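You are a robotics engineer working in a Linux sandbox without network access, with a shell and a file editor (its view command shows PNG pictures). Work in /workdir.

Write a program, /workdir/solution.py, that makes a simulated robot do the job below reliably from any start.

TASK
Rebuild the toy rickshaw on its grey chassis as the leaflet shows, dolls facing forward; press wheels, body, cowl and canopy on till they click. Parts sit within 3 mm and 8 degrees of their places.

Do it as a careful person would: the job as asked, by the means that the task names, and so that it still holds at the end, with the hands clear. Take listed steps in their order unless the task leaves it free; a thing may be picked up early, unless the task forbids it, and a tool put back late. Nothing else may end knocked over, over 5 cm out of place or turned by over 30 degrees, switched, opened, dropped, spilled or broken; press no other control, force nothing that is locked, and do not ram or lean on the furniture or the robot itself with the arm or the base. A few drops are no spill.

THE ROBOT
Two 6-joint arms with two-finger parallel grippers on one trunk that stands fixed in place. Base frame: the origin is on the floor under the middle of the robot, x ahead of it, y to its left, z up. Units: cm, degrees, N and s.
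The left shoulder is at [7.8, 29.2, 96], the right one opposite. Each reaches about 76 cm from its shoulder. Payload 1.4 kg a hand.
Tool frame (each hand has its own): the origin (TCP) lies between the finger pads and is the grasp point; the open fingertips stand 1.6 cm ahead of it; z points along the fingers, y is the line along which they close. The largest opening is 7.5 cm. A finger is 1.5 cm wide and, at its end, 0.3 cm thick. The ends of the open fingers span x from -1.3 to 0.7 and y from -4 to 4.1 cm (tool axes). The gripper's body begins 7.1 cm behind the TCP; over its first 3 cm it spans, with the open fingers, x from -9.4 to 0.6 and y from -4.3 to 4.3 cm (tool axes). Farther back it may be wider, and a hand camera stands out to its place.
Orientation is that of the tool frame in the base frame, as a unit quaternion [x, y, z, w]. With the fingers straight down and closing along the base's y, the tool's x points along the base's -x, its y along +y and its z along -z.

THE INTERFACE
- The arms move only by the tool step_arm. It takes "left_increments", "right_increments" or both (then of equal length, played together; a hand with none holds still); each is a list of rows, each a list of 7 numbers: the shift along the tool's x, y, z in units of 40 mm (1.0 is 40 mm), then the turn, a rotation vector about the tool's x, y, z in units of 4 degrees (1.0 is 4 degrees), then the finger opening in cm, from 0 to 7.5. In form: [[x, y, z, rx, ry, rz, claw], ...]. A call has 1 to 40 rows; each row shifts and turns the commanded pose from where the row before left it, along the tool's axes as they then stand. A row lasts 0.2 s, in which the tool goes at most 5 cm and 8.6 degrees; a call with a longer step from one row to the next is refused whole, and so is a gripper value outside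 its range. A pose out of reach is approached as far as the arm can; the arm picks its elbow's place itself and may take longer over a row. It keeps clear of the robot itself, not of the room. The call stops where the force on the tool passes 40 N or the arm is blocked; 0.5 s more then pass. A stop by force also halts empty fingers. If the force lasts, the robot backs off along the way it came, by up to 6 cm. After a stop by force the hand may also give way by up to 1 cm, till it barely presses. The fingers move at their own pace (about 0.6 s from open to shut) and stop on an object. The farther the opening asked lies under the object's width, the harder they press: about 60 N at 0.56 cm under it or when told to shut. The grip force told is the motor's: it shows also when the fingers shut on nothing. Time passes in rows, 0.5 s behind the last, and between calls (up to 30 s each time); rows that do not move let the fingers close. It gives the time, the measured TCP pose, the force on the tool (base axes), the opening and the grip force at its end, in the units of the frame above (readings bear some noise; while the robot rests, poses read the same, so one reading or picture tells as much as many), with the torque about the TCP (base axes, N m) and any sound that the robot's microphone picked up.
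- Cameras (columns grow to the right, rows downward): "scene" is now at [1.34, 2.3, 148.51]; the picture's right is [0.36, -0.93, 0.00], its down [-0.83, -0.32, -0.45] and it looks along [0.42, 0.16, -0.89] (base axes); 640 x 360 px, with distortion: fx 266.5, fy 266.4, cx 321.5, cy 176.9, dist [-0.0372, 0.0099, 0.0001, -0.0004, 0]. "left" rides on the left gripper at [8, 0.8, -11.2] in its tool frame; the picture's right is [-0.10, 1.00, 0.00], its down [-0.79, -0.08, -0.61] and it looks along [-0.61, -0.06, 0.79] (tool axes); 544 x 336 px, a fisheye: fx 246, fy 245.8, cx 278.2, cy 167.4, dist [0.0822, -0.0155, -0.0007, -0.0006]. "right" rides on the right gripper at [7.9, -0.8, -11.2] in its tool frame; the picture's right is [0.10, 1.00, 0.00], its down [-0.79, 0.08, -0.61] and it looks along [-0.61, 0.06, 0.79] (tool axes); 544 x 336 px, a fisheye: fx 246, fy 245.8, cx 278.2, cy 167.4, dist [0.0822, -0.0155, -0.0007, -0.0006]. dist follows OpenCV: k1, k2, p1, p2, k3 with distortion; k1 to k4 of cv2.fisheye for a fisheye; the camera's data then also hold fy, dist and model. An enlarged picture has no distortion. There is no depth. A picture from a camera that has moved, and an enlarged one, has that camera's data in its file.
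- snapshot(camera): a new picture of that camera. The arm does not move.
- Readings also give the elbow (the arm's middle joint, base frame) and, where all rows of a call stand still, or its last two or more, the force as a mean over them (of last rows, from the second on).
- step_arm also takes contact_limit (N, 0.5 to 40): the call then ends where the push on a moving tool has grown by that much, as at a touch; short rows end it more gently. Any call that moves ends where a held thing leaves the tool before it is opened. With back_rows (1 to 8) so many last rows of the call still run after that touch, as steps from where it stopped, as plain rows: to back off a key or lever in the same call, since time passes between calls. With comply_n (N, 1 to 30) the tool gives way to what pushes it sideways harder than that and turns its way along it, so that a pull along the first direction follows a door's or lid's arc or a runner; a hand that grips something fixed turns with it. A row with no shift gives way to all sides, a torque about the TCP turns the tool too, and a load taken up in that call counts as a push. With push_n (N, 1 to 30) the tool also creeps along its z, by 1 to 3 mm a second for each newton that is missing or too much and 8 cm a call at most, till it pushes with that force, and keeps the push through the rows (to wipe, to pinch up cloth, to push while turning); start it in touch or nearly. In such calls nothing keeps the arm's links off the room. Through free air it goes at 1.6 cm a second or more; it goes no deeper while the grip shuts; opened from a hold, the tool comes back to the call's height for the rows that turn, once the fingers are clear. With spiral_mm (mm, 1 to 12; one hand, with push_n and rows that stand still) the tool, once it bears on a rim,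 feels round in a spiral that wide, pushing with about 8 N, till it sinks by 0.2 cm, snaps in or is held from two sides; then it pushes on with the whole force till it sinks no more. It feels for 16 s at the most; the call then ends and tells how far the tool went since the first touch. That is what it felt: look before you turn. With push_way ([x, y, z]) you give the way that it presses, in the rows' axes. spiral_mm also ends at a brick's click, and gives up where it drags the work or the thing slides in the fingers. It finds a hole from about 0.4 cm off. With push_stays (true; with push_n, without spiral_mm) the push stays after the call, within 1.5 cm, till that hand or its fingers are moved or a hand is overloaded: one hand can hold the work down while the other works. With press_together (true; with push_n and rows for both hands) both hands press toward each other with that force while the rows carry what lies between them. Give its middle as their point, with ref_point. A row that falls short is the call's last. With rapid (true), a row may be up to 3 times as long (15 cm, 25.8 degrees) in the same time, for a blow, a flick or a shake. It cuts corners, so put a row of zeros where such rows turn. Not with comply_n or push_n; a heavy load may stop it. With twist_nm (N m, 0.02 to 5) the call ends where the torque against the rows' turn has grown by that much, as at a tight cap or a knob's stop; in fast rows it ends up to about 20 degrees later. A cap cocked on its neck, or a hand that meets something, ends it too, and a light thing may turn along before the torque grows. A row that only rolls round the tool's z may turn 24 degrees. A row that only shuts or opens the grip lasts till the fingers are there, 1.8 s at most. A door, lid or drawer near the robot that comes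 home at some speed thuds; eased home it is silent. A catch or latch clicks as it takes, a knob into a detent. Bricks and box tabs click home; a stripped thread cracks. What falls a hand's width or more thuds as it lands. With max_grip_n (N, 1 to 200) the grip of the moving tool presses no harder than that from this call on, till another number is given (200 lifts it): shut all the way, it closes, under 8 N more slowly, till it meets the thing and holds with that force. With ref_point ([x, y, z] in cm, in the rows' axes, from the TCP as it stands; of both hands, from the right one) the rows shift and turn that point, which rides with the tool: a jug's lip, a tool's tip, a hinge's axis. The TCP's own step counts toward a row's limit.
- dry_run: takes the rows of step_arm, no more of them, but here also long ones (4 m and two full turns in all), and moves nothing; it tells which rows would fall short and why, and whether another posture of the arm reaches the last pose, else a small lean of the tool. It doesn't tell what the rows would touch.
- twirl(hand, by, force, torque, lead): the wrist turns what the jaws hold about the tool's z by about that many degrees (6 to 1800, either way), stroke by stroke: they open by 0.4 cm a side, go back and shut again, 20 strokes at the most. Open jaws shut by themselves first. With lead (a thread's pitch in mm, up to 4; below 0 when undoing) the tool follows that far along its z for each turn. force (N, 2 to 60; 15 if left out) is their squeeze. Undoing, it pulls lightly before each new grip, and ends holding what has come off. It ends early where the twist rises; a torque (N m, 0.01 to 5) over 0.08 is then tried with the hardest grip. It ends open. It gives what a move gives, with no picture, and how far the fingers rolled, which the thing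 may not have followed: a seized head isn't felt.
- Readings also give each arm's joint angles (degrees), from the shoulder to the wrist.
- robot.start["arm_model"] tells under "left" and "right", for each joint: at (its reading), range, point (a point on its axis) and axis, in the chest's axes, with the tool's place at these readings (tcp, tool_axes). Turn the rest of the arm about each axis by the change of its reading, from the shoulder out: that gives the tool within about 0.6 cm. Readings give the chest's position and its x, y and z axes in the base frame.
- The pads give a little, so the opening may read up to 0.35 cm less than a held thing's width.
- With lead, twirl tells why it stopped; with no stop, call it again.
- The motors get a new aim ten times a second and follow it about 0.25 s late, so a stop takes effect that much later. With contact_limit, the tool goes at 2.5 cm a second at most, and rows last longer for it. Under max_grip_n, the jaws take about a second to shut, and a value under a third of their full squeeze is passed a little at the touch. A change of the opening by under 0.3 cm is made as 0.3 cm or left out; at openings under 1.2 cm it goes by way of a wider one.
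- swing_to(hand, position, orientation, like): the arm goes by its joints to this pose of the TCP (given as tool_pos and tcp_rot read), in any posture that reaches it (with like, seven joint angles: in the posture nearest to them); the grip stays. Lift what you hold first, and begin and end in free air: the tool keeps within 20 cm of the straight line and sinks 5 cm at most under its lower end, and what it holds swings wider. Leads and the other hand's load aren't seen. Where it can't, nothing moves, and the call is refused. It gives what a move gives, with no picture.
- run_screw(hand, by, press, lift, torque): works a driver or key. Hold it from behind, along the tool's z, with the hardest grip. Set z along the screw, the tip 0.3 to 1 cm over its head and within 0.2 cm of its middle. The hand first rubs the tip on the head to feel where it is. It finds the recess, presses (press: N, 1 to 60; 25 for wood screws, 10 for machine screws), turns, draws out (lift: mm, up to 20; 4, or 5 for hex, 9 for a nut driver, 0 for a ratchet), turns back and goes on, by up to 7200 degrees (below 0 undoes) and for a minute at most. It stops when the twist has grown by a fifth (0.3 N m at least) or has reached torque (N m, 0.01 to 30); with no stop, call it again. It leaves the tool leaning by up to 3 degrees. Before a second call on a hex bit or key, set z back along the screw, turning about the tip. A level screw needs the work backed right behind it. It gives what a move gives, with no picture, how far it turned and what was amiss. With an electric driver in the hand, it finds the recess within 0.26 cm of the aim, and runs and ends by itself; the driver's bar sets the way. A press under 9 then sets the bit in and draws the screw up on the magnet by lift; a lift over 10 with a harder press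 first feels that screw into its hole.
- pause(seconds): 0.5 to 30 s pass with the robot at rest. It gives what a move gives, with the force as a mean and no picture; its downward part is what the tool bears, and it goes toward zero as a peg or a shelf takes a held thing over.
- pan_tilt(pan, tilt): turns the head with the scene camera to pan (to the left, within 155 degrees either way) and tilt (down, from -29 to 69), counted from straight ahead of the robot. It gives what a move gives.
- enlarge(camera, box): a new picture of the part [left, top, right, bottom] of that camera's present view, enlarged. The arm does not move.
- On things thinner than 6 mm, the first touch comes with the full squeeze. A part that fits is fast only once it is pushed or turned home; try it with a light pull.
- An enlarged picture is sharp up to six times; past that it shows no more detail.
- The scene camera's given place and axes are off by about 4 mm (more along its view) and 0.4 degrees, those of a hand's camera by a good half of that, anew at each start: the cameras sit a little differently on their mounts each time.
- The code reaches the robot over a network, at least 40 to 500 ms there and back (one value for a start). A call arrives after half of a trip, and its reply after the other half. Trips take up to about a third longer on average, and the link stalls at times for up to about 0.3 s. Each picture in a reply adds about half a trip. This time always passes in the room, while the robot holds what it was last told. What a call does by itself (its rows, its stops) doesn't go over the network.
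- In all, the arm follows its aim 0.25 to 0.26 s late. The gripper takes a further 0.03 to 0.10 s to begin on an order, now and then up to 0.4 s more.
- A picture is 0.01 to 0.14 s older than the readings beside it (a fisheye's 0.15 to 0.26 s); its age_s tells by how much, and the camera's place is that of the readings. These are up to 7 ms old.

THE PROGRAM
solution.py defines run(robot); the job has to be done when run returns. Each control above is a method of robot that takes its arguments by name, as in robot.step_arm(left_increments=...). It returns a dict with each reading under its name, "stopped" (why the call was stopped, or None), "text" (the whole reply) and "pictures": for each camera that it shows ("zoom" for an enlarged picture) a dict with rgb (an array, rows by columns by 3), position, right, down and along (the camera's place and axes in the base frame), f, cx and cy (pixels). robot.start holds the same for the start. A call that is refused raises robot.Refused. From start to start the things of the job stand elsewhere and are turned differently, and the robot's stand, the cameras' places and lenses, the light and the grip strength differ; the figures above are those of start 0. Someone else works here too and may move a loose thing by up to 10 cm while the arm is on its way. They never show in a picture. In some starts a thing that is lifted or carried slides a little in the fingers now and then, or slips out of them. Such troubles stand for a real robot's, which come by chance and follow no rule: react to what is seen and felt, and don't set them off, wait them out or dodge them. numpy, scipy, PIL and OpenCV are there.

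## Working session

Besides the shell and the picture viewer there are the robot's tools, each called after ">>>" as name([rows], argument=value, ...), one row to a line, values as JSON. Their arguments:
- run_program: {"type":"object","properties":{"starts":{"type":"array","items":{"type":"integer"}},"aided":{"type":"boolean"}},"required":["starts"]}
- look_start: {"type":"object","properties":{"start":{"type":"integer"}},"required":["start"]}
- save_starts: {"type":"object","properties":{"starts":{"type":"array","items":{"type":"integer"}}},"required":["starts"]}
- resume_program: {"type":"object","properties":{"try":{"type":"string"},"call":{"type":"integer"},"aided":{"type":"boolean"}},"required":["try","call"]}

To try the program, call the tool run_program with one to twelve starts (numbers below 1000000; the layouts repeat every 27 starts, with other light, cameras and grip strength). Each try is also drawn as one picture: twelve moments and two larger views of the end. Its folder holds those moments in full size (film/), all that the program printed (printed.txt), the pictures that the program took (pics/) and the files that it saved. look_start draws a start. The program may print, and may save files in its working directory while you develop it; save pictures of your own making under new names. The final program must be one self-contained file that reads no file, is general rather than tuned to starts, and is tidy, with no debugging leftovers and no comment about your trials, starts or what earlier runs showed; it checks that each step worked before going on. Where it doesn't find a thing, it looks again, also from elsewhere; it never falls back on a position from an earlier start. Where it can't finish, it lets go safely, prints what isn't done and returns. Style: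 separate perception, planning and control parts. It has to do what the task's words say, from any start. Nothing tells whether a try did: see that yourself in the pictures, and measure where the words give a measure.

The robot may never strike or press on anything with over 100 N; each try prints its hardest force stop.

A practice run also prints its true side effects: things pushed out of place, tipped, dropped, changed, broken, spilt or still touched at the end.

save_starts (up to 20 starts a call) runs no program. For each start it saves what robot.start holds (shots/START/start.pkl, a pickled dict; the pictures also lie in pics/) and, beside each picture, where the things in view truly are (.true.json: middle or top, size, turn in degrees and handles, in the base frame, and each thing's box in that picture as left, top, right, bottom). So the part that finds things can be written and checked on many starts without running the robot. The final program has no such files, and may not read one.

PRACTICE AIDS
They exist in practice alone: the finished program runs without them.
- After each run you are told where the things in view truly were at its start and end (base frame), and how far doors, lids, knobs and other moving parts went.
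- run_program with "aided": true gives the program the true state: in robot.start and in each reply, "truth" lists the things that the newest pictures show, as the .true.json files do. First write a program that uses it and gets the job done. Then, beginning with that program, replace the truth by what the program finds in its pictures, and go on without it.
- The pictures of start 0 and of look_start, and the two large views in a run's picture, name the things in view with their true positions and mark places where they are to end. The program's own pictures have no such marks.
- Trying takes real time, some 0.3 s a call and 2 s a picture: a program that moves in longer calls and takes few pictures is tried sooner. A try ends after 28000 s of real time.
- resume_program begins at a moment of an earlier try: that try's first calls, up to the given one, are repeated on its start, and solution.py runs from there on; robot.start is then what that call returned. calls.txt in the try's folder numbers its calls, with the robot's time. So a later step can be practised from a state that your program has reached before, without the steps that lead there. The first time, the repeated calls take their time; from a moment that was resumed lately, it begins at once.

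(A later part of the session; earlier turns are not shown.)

```bash
cd /workdir; cat src/parts.py src/vision.py
```

```text
import functools
from shapes import *


def peg(x, y, low, top, colour):
    return lathe([(0.29, low), (0.29, top - 0.15), (0.18, top)], colour, (x, y, 0), sides=12)


def stub(x, inner, outer):
    return lathe([(0.25, inner), (0.25, outer - 0.12), (0.16, outer)], "steel", (x, 0, 0.7), "y", 12, 0.3)


def bevelled(x, y, z, colour, bevel=0.15):
    """A key that narrows at its top."""
    return Solid([*box(x, y, (z[0], z[1] - bevel), colour).points,
                  *box((x[0] + bevel, x[1] - bevel), y - bevel, z, colour).points], colour)


def arch(x, z, inner, outer, y, colour):
    angles = np.radians(np.linspace(25, 155, 7))
    return [slab([(x + r * np.cos(a), z + r * np.sin(a)) for a in pair for r in (inner, outer)], y, colour)
            for pair in zip(angles, angles[1:])]


def dome(radius, low, colour, at, axis="z", rings=7, sides=20, trust=1.0):
    """The part of a ball that lies more than `low` beyond its middle."""
    angles = np.linspace(np.arcsin(low / radius), 1.53, rings)
    return lathe(zip(radius * np.cos(angles), radius * np.sin(angles)), colour, at, axis, sides, trust)


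HEAD = (0, 0, 3.235)


def doll(colour):
    return Shape([lathe([(0.86, 0), (0.89, 0.3), (0.89, 1.8), (0.67, 2.3), (0.3, 2.55)], colour, sides=24),
                  dome(0.825, -0.8, "skin", HEAD, rings=12), dome(0.85, 0.41, "hair", HEAD, rings=5),
                  dome(0.845, -0.16, "hair", HEAD, "x").moved(turn("z", 180)),
                  *mirrored(dome(0.107, -0.09, "hair", (0.72, 0.28, 3.3), "x", 4, 6, 0.5))], across(1.2, 1.78, 0), round_=True)


def across(height, width, cost):
    """Pinches from all sides of something round."""
    return [((0, 0, height), (np.cos(a), np.sin(a), 0), width, cost) for a in np.radians(range(0, 180, 30))]


CHASSIS = Shape([
    box((0, 12.9), 2.5, (0, 1.2), "grey", 0.03), box((12.9, 15.5), 0.365, (0.02, 1.2), "black"),
    box((-0.28, 0), 2.38, (0.28, 0.81), "black"), bevelled((8.5, 9.27), 0.84, (1.2, 1.93), "grey"),
    *mirrored(stub(2.82, 2.5, 3.3), stub(14.73, 0.365, 1.19), peg(3.52, 1.3, 1.2, 2, "grey"), peg(12.01, 1.3, 1.2, 2, "grey"))],
    [((x, 0, 0.6), "y", 5.0, abs(x - 7.5) / 4) for x in (1.0, 4.8, 6.0, 7.2, 8.6, 10.2, 11.6)])
WHEEL = Shape([lathe([(1.55, 0), (1.7, 0.22), (1.7, 0.87), (1.55, 1.02)], "black", sides=32),
               lathe([(1.1, 0.9), (1.1, 1.025)], "hub", sides=24, trust=0.5),
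               lathe([(0.3, -0.005), (0.3, 0.1)], "hole", sides=12, trust=0.7)],
              across(0.55, 3.4, 0), alike=0, round_=True)
BODY = Shape([
    box(3.5, 2.5, (0, 0.9), "black"), box((-3.5, -3.14), 2.5, (0.9, 3.2), "black"),
    box((3.15, 3.5), 2.5, (0.9, 2.4), "black"), box((-3.76, -3.5), 2.76, (2.45, 2.7), "black"),
    box((-0.09, 0.21), 0.8, (0.9, 1.5), "black"), box((-3.53, -3.5), 1.02, (1.04, 1.79), "yellow"),
    *mirrored(slab([(-3.5, 0.9), (-3.5, 3.2), (0.81, 3.2), (1.41, 2.0), (1.41, 0.9)], (2.14, 2.5), "black"),
              slab([(1.41, 0.9), (1.41, 1.37), (3.15, 2.4), (3.5, 2.4), (3.5, 0.9)], (2.14, 2.5), "black"),
              box((-3.5, 0.6), (2.5, 2.76), (2.45, 2.7), "black"), *arch(-0.7, -0.485, 2.02, 2.24, (2.5, 3.71), "black"),
              box((-3.56, -3.5), (1.4, 2.25), (1.15, 2.0), "red"))],
    [((-0.3, 0, 2.57), "y", 5.52, 0), ((2.7, 0, 0.9), "y", 5.0, 2), ((3.325, 0, 1.8), "x", 0.35, 3),
     ((-3.2, 1.9, 1.6), "z", 3.2, 4), ((-3.2, -1.9, 1.6), "z", 3.2, 4)])
COWL = Shape([
    box((-1.5, 0.9), 2.5, (0, 2.68), "black"), lathe([(0.29, 2.66), (0.29, 2.685)], "hole", (-0.9, 0, 0), sides=12),
    *mirrored(lathe([(0.425, 0.9), (0.34, 1.03), (0.13, 1.09)], "lamp", (0, 2.01, 1.975), "x", 12)),
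    slab([(0.9, 1.48), (0.9, 1.77), (2.53, 1.87), (3.72, 1.57), (4.19, 1.18)], 1.59, "orange")],
    [((-0.2, 0, 1.6), "y", 5.0, 0), ((-0.3, 0, 2.3), "x", 2.4, 2), *(((-0.3, y, 1.34), "z", 2.68, 2) for y in (-1.7, 0, 1.7))])
SEAT = Shape([box(1.2, 1.49, (0, 1.99), "brown", 0.08), box((-1.49, -1.11), 1.49, (0.92, 3.2), "brown", 0.12),
              peg(0, 0, 1.99, 2.79, "brown")],
             [((-0.1, 0, 1.4), "y", 2.98, 0), ((-0.15, 0, 1.5), "x", 2.69, 1), ((-1.3, 0, 2.7), "x", 0.38, 3)])
BENCH = Shape([box((-1.83, 1.06), 2.05, (0, 1.3), "red", 0.16), box((-1.83, -1.12), 2.05, (1.27, 4.03), "red", 0.22),
               peg(0, 0, 1.3, 2.09, "red")],
              [((-1.475, 0, 3.2), "y", 4.1, 0), ((-0.4, 0, 0.65), "y", 4.1, 0.5), ((-1.475, 0, 3.2), "x", 0.71, 0.5),
               ((0, 1.3, 0.65), "z", 1.3, 2), ((0, -1.3, 0.65), "z", 1.3, 2)])
HANDLEBAR = Shape([lathe([(0.15, -0.9), (0.245, -0.77), (0.245, 0)], "steel", sides=12, trust=0.5),
                   lathe([(0.495, 0), (0.495, 1.21)], "lead"), lathe([(0.317, -1.8), (0.317, 1.8)], "lead", (0, 0, 1.51), "y")],
                  [*(((x, 0, 1.5), "y", 3.4, 0.5 + 5 * abs(x)) for x in (-0.15, 0, 0.15)), ((0, 0, 1.5), "x", 0.62, 1.5),
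                   ((0, 0, 0.65), "x", 0.98, 0), ((0, 0, 0.55), "y", 0.98, 1.5), ((0, 0, 0.45), "z", 2.7, 3),
                   *(((0, y, 1.5), "z", 0.62, abs(y)) for y in (-1.5, -1.15, 1.15, 1.5))], alike=2)
DRIVER, PASSENGER = doll("green"), doll("pink")
QUARTER = np.radians(np.linspace(0, 90, 6))


def roof_rib(x, low, top):
    return [(x, side * y, z) for side in (-1, 1)
            for y, z in [(2.85, low), *zip(1.98 + 0.87 * np.cos(QUARTER), top - 0.69 + 0.69 * np.sin(QUARTER))]]


def screen_frame(low, top, y):
    return slab([(6.63 - 0.095 * z - back, z) for z in (low, top) for back in (0, 0.54)], y, "orange")


CANOPY = Shape([
    Solid([*(p for a in QUARTER for p in roof_rib(-5.05 - 1.59 * np.cos(a), 4, 4.42 + 1.19 * np.sin(a))),
           *roof_rib(-2.55, 4, 5.61)], "orange"),
    Solid([*roof_rib(-2.55, 4.86, 5.61), *roof_rib(4.9, 4.86, 5.61), *roof_rib(6.17, 4.75, 5.42)], "orange"),
    box((-6.64, -6.35), 2.6, (0, 4), "orange"), box((-6.66, -6.64), 1.4, (2.17, 3.57), "lead"),
    slab([(6.35 - 0.107 * z - back, z) for z in (0.67, 4.52) for back in (0, 0.05)], 2.13, "clear", trust=0),
    screen_frame(0, 0.67, 2.13), screen_frame(4.52, 5, 2.13), bevelled((-2.65, -0.85), 0.4, (5.61, 6.4), "orange"),
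    *mirrored(box((-6.64, -2.55), (2.6, 2.85), (0, 4), "orange"), screen_frame(0, 5, (2.13, 2.5)))],
    [((-1.0, 0, 4.85), "y", 5.65, 1.5), ((-3.2, 0, 4.0), "y", 5.65, 0), ((2.5, 0, 4.85), "y", 5.65, 3.6),
     ((-1.75, 0, 6.0), "x", 1.8, 2.5), ((-1.75, 0, 6.0), "y", 0.8, 2.5), *(((-4.3, y, 2.8), "z", 5.61, 3) for y in (-1.7, 1.7))])
SUITCASE = Shape([box(1.9, 1.3, (0, 1.59), "blue", 0.1), box((1.24, 1.58), 1.315, (0.06, 1.62), "strap"),
                  box((-1.58, -1.24), 1.315, (0.06, 1.62), "strap")],
                 [*(((0, 0, z), axis, width, cost) for axis, width in (("y", 2.6), ("x", 3.8)) for z, cost in ((0.85, 0), (1.38, 4))),
                  ((0, 0, 0.795), "z", 1.59, 1)], alike=2)
BLOCK = Shape([box(0.9, 0.9, (0, 1.2), "wood")], alike=4)
PAGE = shift(z=0.2) @ turn("y", 30)
LEAFLET = Shape([slab([(0, 0), (19.3, 0), (15.1, 26.5), (0, 0.2)], 21, "paper")], spacing=1.0, lines=drawn(
    -1, *(apply(PAGE, [(0, -20, z), (0, 20, z)]) for z in (-0.16, 0.72, 9.56, 18.32, 27.12)),
    *(apply(PAGE, [(0, y, 1), (0, y, 27)]) for y in (-20.24, -10.16, 0, 10.16, 20.24))),
    prints=[(colour, apply(PAGE, [(0, y, z) for y, z in spots])) for colour, spots in (
        ("blue", [(5.1, 5.4), (-3.9, 7.9), (-13.3, 4.5), (1.1, 8.6)]),
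        ("orange", [(15.6, 6.4), (-5.8, 6.8), (-1.9, 6), (-7.6, 3), (-11.3, 4.5), (-16, 4.5), (-19, 4.6), (14.7, 13.7)]),
        ("black", [(16.3, 14.3), (-13.5, 23.3), (-2.5, 3.6), (8.7, 20.2), (3.8, 23.4), (-8.8, 21.8)]))])
TRAY_FLOOR = 0.4
TRAY = Shape([box(15.4, 10.9, (0, TRAY_FLOOR), "clear", trust=0), *mirrored(box(15.5, (10.6, 11), (0, 1.55), "table")),
              box((15.1, 15.5), 11, (0, 1.55), "table"), box((-15.5, -15.1), 11, (0, 1.55), "table")], alike=2, spacing=1.0,
             lines=drawn(1, *([(-14, y, 1.5), (14, y, 1.5)] for y in (-10.8, 10.8)), *([(x, -9.5, 1.5), (x, 9.5, 1.5)] for x in (-15.3, 15.3))))

BASE_PLATE = Shape([box((-20, 18), 38, (78, 86.5), "black", trust=0)])
UNSEEN = Shape([box((20, 120), 100, (0, 12), "black", trust=0), box((52, 120), 100, (0, 30), "black", trust=0),
                *mirrored(box((0, 120), (58, 100), (0, 80), "black", trust=0))])
WALL = Shape([box((0, 60), 150, (0, 80), "black", trust=0)])
MAST = Shape([box((-12, 0), 4, (86, 150), "black", trust=0)])

FINGER_SECTIONS = [  # z; then x and the inner and outer y of the front edge; then those of the back edge
    (1.52, 0.5, 0, 0.05, -0.25, 0.05, 0.1), (1.3, 0.65, 0, 0.25, -0.54, 0, 0.27), (0, 0.68, 0, 0.44, -1.7, 0, 0.49),
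    (-1.5, 0.66, 0, 0.73, -3.06, 0.08, 0.76), (-3, 0.67, 0.16, 1.34, -4.39, 0.17, 1.41),
    (-4.5, 0.66, 0.21, 1.97, -6.18, 0.32, 1.66), (-6.2, 0.66, 0.43, 2.58, -9.14, 0.3, 1.5)]


@functools.lru_cache(maxsize=64)
def gripper(width):
    """The hand at an opening, in the tool frame."""
    rings = [[(xf, width / 2 + a, z), (xf, width / 2 + b, z), (xb, width / 2 + c, z), (xb, width / 2 + d, z)]
             for z, xf, a, b, xb, c, d in FINGER_SECTIONS]
    pieces = [Solid(a + b, "finger", trust=float(a[0][2] > -2)) for a, b in zip(rings, rings[1:])]
    return Shape([*mirrored(*pieces), box((-9.4, 0.7), 5.5, (-10, -6.2), "finger", trust=0)], spacing=0.3)
import functools
import cv2
import numpy as np
from scipy.ndimage import gaussian_filter1d, grey_dilation, maximum_filter1d
from geo import *
from shapes import *


def tones(rgb):
    """Lightness and two colour differences, on a scale that shadows change little."""
    r, g, b = np.moveaxis(np.log(np.asarray(rgb, np.float32) + 40), -1, 0)
    return np.stack([(r + g + b) / 3, (r - g) * 0.9, (b - g) * 0.9], -1)


class Picture:
    """A camera picture with its lens; `pose` is the camera's place as the robot reads it."""

    def __init__(self, data):
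        self.rgb = data["rgb"]
        self.pose = pose(data["position"], orthonormal(np.array([data["right"], data["down"], data["along"]]).T))
        self.focal = np.array([data["f"], data.get("fy", data["f"])])
        self.centre = np.array([data["cx"], data["cy"]])
        self.fisheye = np.asarray(data["dist"]) if data.get("model") == "fisheye" else None
        self.size = np.array(self.rgb.shape[1::-1])
        self.tones, self.blurs = tones(cv2.GaussianBlur(self.rgb.astype(np.float32), (0, 0), 0.6)), {}

    def _bend(self, angle):
        return angle * (1 + sum(k * angle ** (2 * i + 2) for i, k in enumerate(self.fisheye)))

    def pixels(self, points):
        """Pixels of points given in the camera's frame."""
        if self.fisheye is None:
            return points[..., :2] / np.maximum(points[..., 2:], 1e-3) * self.focal + self.centre
        out = np.linalg.norm(points[..., :2], axis=-1, keepdims=True) + 1e-9
        angle = np.minimum(np.arctan2(out, points[..., 2:]), 1.7)
        return points[..., :2] / out * self._bend(angle) * self.focal + self.centre

    def rays(self, pixels):
        """Unit rays, in the camera's frame, through pixels."""
        flat = (np.asarray(pixels, float) - self.centre) / self.focal
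        if self.fisheye is None:
            return unit(np.concatenate([flat, np.ones_like(flat[..., :1])], -1))
        bent = np.linalg.norm(flat, axis=-1, keepdims=True) + 1e-9
        angles = np.linspace(0, 1.6, 400)
        angle = np.interp(bent, self._bend(angles), angles)
        return np.concatenate([flat / bent * np.sin(angle), np.cos(angle)], -1)

    def blurred(self, pixels):
        level = int(round(2 * np.log2(max(pixels, 0.5))))
        if level not in self.blurs:
            self.blurs[level] = cv2.GaussianBlur(self.tones, (0, 0), 2 ** (level / 2))
        return self.blurs[level]

    def inside(self, pixels, margin=2):
        return np.all((pixels > margin) & (pixels < self.size - 1 - margin), -1)

    def sample(self, pixels, image=None):
        pixels = pixels.astype(np.float32)
        return cv2.remap(self.tones if image is None else image, pixels[..., 0], pixels[..., 1], cv2.INTER_LINEAR,
                         borderMode=cv2.BORDER_REPLICATE)


def first_hits(placed, rays):
    """Depth and colour of what each ray from the camera meets; `placed` holds (shape, pose in the camera)."""
    depth, colour = np.full(len(rays), np.inf), np.tile(np.array(COLOURS["table"], float), (len(rays), 1))
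    for shape, t in placed:
        hit, solid = shape.cast(inv(t)[:3, 3], rays @ t[:3, :3])
        nearer = hit < depth
        depth[nearer], colour[nearer] = hit[nearer], shape.colours[solid[nearer]]
    return depth, colour


CLEAR_EDGE = 0.45  # the rating from which an edge counts in full


class Outline:
    """The edges of a shape that a picture should show, and how well the picture shows an edge beside each."""

    def __init__(self, picture, shape, t, others=(), most=420):
        point = apply(t, shape.point)
        ray = unit(point)
        local = ray @ t[:3, :3]
        facing_a, facing_b = -np.sum(shape.face_a * local, 1), -np.sum(shape.face_b * local, 1)
        rim = facing_a * facing_b < 0
        index = np.flatnonzero(rim | (shape.sharp & (facing_a > 0) & (facing_b > 0)))
        across = np.cross(shape.tangent[index], local[index])
        weight = np.linalg.norm(across, axis=1) * shape.length[index] * shape.trust[index]
        across = unit(across)
        across *= np.where(np.sum(across * (shape.face_a + shape.face_b)[index], 1) < 0, -1, 1)[:, None]
        normal = across @ t[:3, :3].T
        point = point[index] + normal * shape.radius[index, None]
        keep = np.flatnonzero(picture.inside(picture.pixels(point), 4) & (point[:, 2] > 1) & (weight > 0.01))
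        if len(keep) > 2 * most:
            weight *= len(keep) / (2 * most)
            keep = keep[np.linspace(0, len(keep) - 1, 2 * most).astype(int)]
        index, point, normal, weight = index[keep], point[keep], normal[keep], weight[keep]
        distance = np.linalg.norm(point, axis=1)
        rays = unit(np.vstack([point + 0.045 * normal, point - 0.045 * normal]))
        depth, colour = first_hits([(shape, t), *others], rays)
        depth = depth.reshape(2, -1) - distance
        contrast = -np.diff(tones(colour).reshape(2, -1, 3), axis=0)[0]
        distinct = np.linalg.norm(contrast, axis=1) > 0.25
        rim = rim[index]
        seen = (depth[0] > np.where(rim, -0.03, -0.25)) & (depth[1] > -0.45) & (depth[1] < 0.45)
        seen &= distinct | ~rim | (depth[0] > 0.15)
        glancing = rim & shape.sharp[index] & (np.maximum(facing_a, facing_b)[index] < 0.25)
        weight *= np.where(distinct, 1.0, 0.3) * np.where(glancing, 0.4, 1.0)
        self.index, self.weight, self.distinct, self.rim = index[seen], weight[seen], distinct[seen], rim[seen]
        self.point, self.normal, self.contrast = point[seen], normal[seen], contrast[seen]
        self.local_point, self.local_normal = apply(inv(t), self.point), self.normal @ t[:3, :3]
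        self.slopes = np.hstack([self.local_normal, np.cross(self.local_point, self.local_normal) * [1, 1, shape.alike > 0]])
        self.picture = picture
        self.pixel = picture.pixels(self.point)
        tangent = unit(picture.pixels(self.point + 0.01 * np.cross(self.normal, unit(self.point))) - self.pixel)
        outward = (picture.pixels(self.point + 0.01 * self.normal) - self.pixel) / 0.01
        outward -= tangent * np.sum(outward * tangent, 1, keepdims=True)
        self.scale = np.linalg.norm(outward, axis=1)
        self.tangent, self.outward = tangent, unit(outward)

    def __len__(self):
        return len(self.index)

    def doubt(self, covariance):
        """By how many cm the outline may be off if the pose has this covariance."""
        return np.sqrt(np.average(np.sum(self.slopes @ covariance * self.slopes, 1), weights=self.weight))

    def search(self, span):
        """Rates each step, up to `span` pixels to both sides of each point, as a place for its edge."""
        self.span = span = int(np.ceil(span)) + 3
        steps = np.arange(-span, span + 1)
        line = self.pixel[:, None] + steps[:, None] * self.outward[:, None]
        width = np.clip(0.07 * np.median(self.scale), 1.0, 3.0)
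        strips = [self.picture.sample(line + s * width * self.tangent[:, None]) for s in (-1, 0, 1)]
        slope = gaussian_filter1d(sum(strips) / 3, 0.9, axis=1, order=1, mode="nearest")
        plain = np.linalg.norm(slope, axis=2)
        signed = np.einsum("nsc,nc->ns", slope, unit(self.contrast))
        doubt = np.interp(np.linalg.norm(self.contrast, axis=1), [0.25, 0.5, 0.9], [1.0, 0.7, 0.25])
        strength = np.maximum(signed, doubt[:, None] * plain)
        askew = np.linalg.norm(strips[2] - strips[0], axis=2) / (2 * width)
        clear = np.maximum(strength - 0.8 * askew - 0.004, 0)
        full = 0.012 + 0.03 * np.sum(self.contrast ** 2, 1, keepdims=True)
        peak = strength >= maximum_filter1d(strength, 3, axis=1)
        self.rating = np.where(peak & self.picture.inside(line, 1), clear / (clear + full), 0)
        self.rating[:, [0, -1]] = 0
        bend = np.minimum(np.roll(strength, 1, 1) + np.roll(strength, -1, 1) - 2 * strength, -1e-9)
        self.place = steps + np.clip((np.roll(strength, 1, 1) - np.roll(strength, -1, 1)) / (2 * bend), -0.5, 0.5)
        return self

    def offsets(self, t):
        """How many pixels outward each edge point lies if the shape stands at `t`."""
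        moved = apply(t, self.local_point)
        return np.sum((self.picture.pixels(moved) - self.pixel) * self.outward, 1)

    def match(self, offsets, slack):
        """For each point, the way in pixels to its likeliest edge, and that edge's merit."""
        gap = self.place - offsets[:, None]
        merit = self.rating ** 2 * np.exp(-0.5 * (gap / slack) ** 2)
        best = merit.argmax(1)[:, None]
        return np.take_along_axis(gap, best, 1)[:, 0], np.take_along_axis(merit, best, 1)[:, 0]

    def likeness(self, poses, slack):
        """For each pose, how well the colours `slack` cm within and beyond the outline differ as they should."""
        chosen = np.flatnonzero(self.distinct)
        chosen = chosen[::1 + len(chosen) // 70]
        points = self.local_point[chosen] + np.multiply.outer((slack, -slack), self.local_normal[chosen])
        pixels = self.picture.pixels(apply(poses.astype(np.float32), points.reshape(-1, 3).astype(np.float32)))
        beyond, within = np.split(self.picture.sample(pixels, self.picture.blurred(0.4 * slack * np.median(self.scale))), 2, 1)
        contrast, weight = self.contrast[chosen], self.weight[chosen]
        found = np.einsum("mnc,nc->mn", beyond - within, unit(contrast).astype(np.float32))
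        return found / (np.abs(found) + 0.3 * norm(contrast)) @ weight / (weight.sum() + 1e-9)

    def agreement(self, t=None):
        """The share of the outline that has an edge right on it."""
        gap = self.place - (0 if t is None else self.offsets(t)[:, None])
        slack = np.maximum(1.2, 0.04 * self.scale)[:, None]
        found = np.max(np.minimum(self.rating / CLEAR_EDGE, 1) * (np.abs(gap) < slack), 1)
        return float(self.weight @ found / (self.weight.sum() + 1e-9))


SCATTER = np.vstack([np.zeros(6), np.random.default_rng(0).normal(size=(1999, 6))])


def scan(outline, shape, guess, covariance, count):
    """Tries ever nearer poses about a guess; gives the one whose colours look most like the picture, and how like."""
    middle = pose(shape.middle)
    root = np.linalg.cholesky(adjoint(inv(middle)) @ covariance @ adjoint(inv(middle)).T + 1e-10 * np.eye(6))
    best = np.zeros((1, 6))
    for slack, width, share in ((0.3, 1.4, 1), (0.2, 0.45, 3), (0.12, 0.15, 5)):
        tries = np.resize(best, (count // share, 6)) + width * SCATTER[:count // share]
        twists = tries @ root.T
        poses = guess @ middle @ pose(twists[:, :3], rot(twists[:, 3:])) @ inv(middle)
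        merit = outline.likeness(poses, slack) - 0.004 * np.sum(tries ** 2, 1)
        best = tries[np.argsort(-merit)[:6]]
    return poses[merit.argmax()], merit.max()


def alignments(outline, covariance):
    """A few small and unlike twists of a shape that bring much of its outline onto edges of the picture."""
    doubt, scale = outline.doubt(covariance), np.median(outline.scale)
    root = np.linalg.cholesky(covariance + 1e-10 * np.eye(6)) * min(1, 0.3 / doubt)
    outline.search(np.clip(3.2 * doubt, 0.15, 1) * scale)
    slopes = (outline.slopes * outline.scale[:, None] @ root).astype(np.float32)
    weight, steps = outline.weight / outline.weight.sum(), outline.rating.shape[1]
    best = np.zeros((1, 6))
    for slack, width, count, kept in ((0.09, 1.3, 2000, 8), (0.06, 0.35, 1000, 8), (0.04, 0.12, 660, 3)):
        reach = max(1, slack * scale)
        bell = -0.5 * (np.arange(-int(2.5 * reach), int(2.5 * reach) + 1) / reach) ** 2
        found = np.exp(grey_dilation(np.log(np.minimum(outline.rating / CLEAR_EDGE, 1) + 1e-9), structure=bell[None]))
        found[:, [0, -1]] = 0
        tries = np.resize(best, (count, 6)) + width * SCATTER[:count]
        offsets = tries.astype(np.float32) @ slopes.T
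        places = np.clip((offsets + outline.span + 0.5).astype(np.int32), 0, steps - 1) + steps * np.arange(len(found))
        merit = found.ravel()[places] @ weight - 0.004 * np.sum(tries ** 2, 1)
        order, chosen = np.argsort(-merit)[:300], []
        while len(order) and len(chosen) < kept:
            chosen.append(order[0])
            order = order[(offsets[order] - offsets[order[0]]) ** 2 @ weight > (0.07 * scale) ** 2]
        best = tries[chosen]
    return best[merit[chosen] > merit.max() - 0.08] @ root.T


class Fit:
    """The pose near `start` that suits both a shape's edges in a picture and a guess with its covariance."""

    def __init__(self, picture, shape, guess, covariance, others, start, slack):
        self.picture, self.shape, self.guess, self.others = picture, shape, guess, others
        self.pose, self.information, self.stiffness = start, np.zeros((6, 6)), np.linalg.inv(covariance)
        for slack in np.geomspace(slack, 0.042, 2 + (slack > 0.13)):
            self._settle(slack)

    def _settle(self, slack):
        outline = Outline(self.picture, self.shape, self.pose, self.others)
        self.extent, self.agreement = outline.weight.sum(), 0.0
        if len(outline) < 6:
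            return
        scale = np.median(outline.scale)
        outline.search(max(3.0, 2.5 * slack * scale))
        slopes = np.column_stack([outline.slopes, outline.rim]) * outline.scale[:, None]
        swelling = 0.0
        for narrowing in (1.0, 0.8, 0.6, 0.5, 0.4):
            reach = max(0.9, narrowing * slack * scale)
            gap, merit = outline.match(outline.offsets(self.pose) + swelling * slopes[:, 6], reach)
            weight = merit * outline.weight / (0.3 + (0.012 * scale) ** 2 + 0.1 * reach ** 2)
            normal, pull = (slopes.T * weight) @ slopes, slopes.T @ (weight * gap)
            firmness = 1 / (0.012 ** 2 + (0.3 / scale) ** 2)
            normal[6, 6] += firmness
            pull[6] -= firmness * swelling
            self.information = normal[:6, :6] - np.outer(normal[6, :6], normal[6, :6]) / normal[6, 6]
            normal[:6, :6] += self.stiffness
            pull[:6] -= self.stiffness @ self.twist
            step = np.linalg.solve(normal, pull)
            self.pose, swelling = self.pose @ twist_pose(step[:6]), swelling + step[6]
        self.agreement = outline.agreement(self.pose)

    @property
    def twist(self):
        return pose_twist(inv(self.guess) @ self.pose)

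    @property
    def surprise(self):
        """How many standard deviations the fit lies from the guess."""
        return float(np.sqrt(self.twist @ self.stiffness @ self.twist))

    @property
    def merit(self):
        return self.agreement - 0.004 * self.surprise ** 2


def best_fit(picture, shape, guess, covariance, others):
    """The best of the fits that begin at the guess, where the colours point, and where nearby edges do."""
    fit = functools.partial(Fit, picture, shape, guess, covariance, others)
    outline = Outline(picture, shape, guess, others, 130)
    doubt = outline.doubt(covariance) if len(outline) > 5 else 0
    slack = np.clip(2 * doubt, 0.1, 0.22)
    fits = [fit(guess, slack)]

    def best():
        return max((each for each in fits if each.extent >= 0.7 * fits[0].extent), key=lambda each: each.merit)

    if fits[0].agreement < 0.9 and doubt > 0.1 and outline.distinct.sum() > 8:
        fits.append(fit(scan(outline, shape, guess, covariance, 2000 if doubt > 0.25 else 600)[0], slack))
    if best().agreement < 0.9 and doubt > 0.03:
        near = best().pose if doubt > 0.3 else guess
        outline = Outline(picture, shape, near, others, 130)
        if len(outline) > 5:
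            fits += [fit(near @ twist_pose(twist), 0.1) for twist in alignments(outline, covariance)]
    return best()
```

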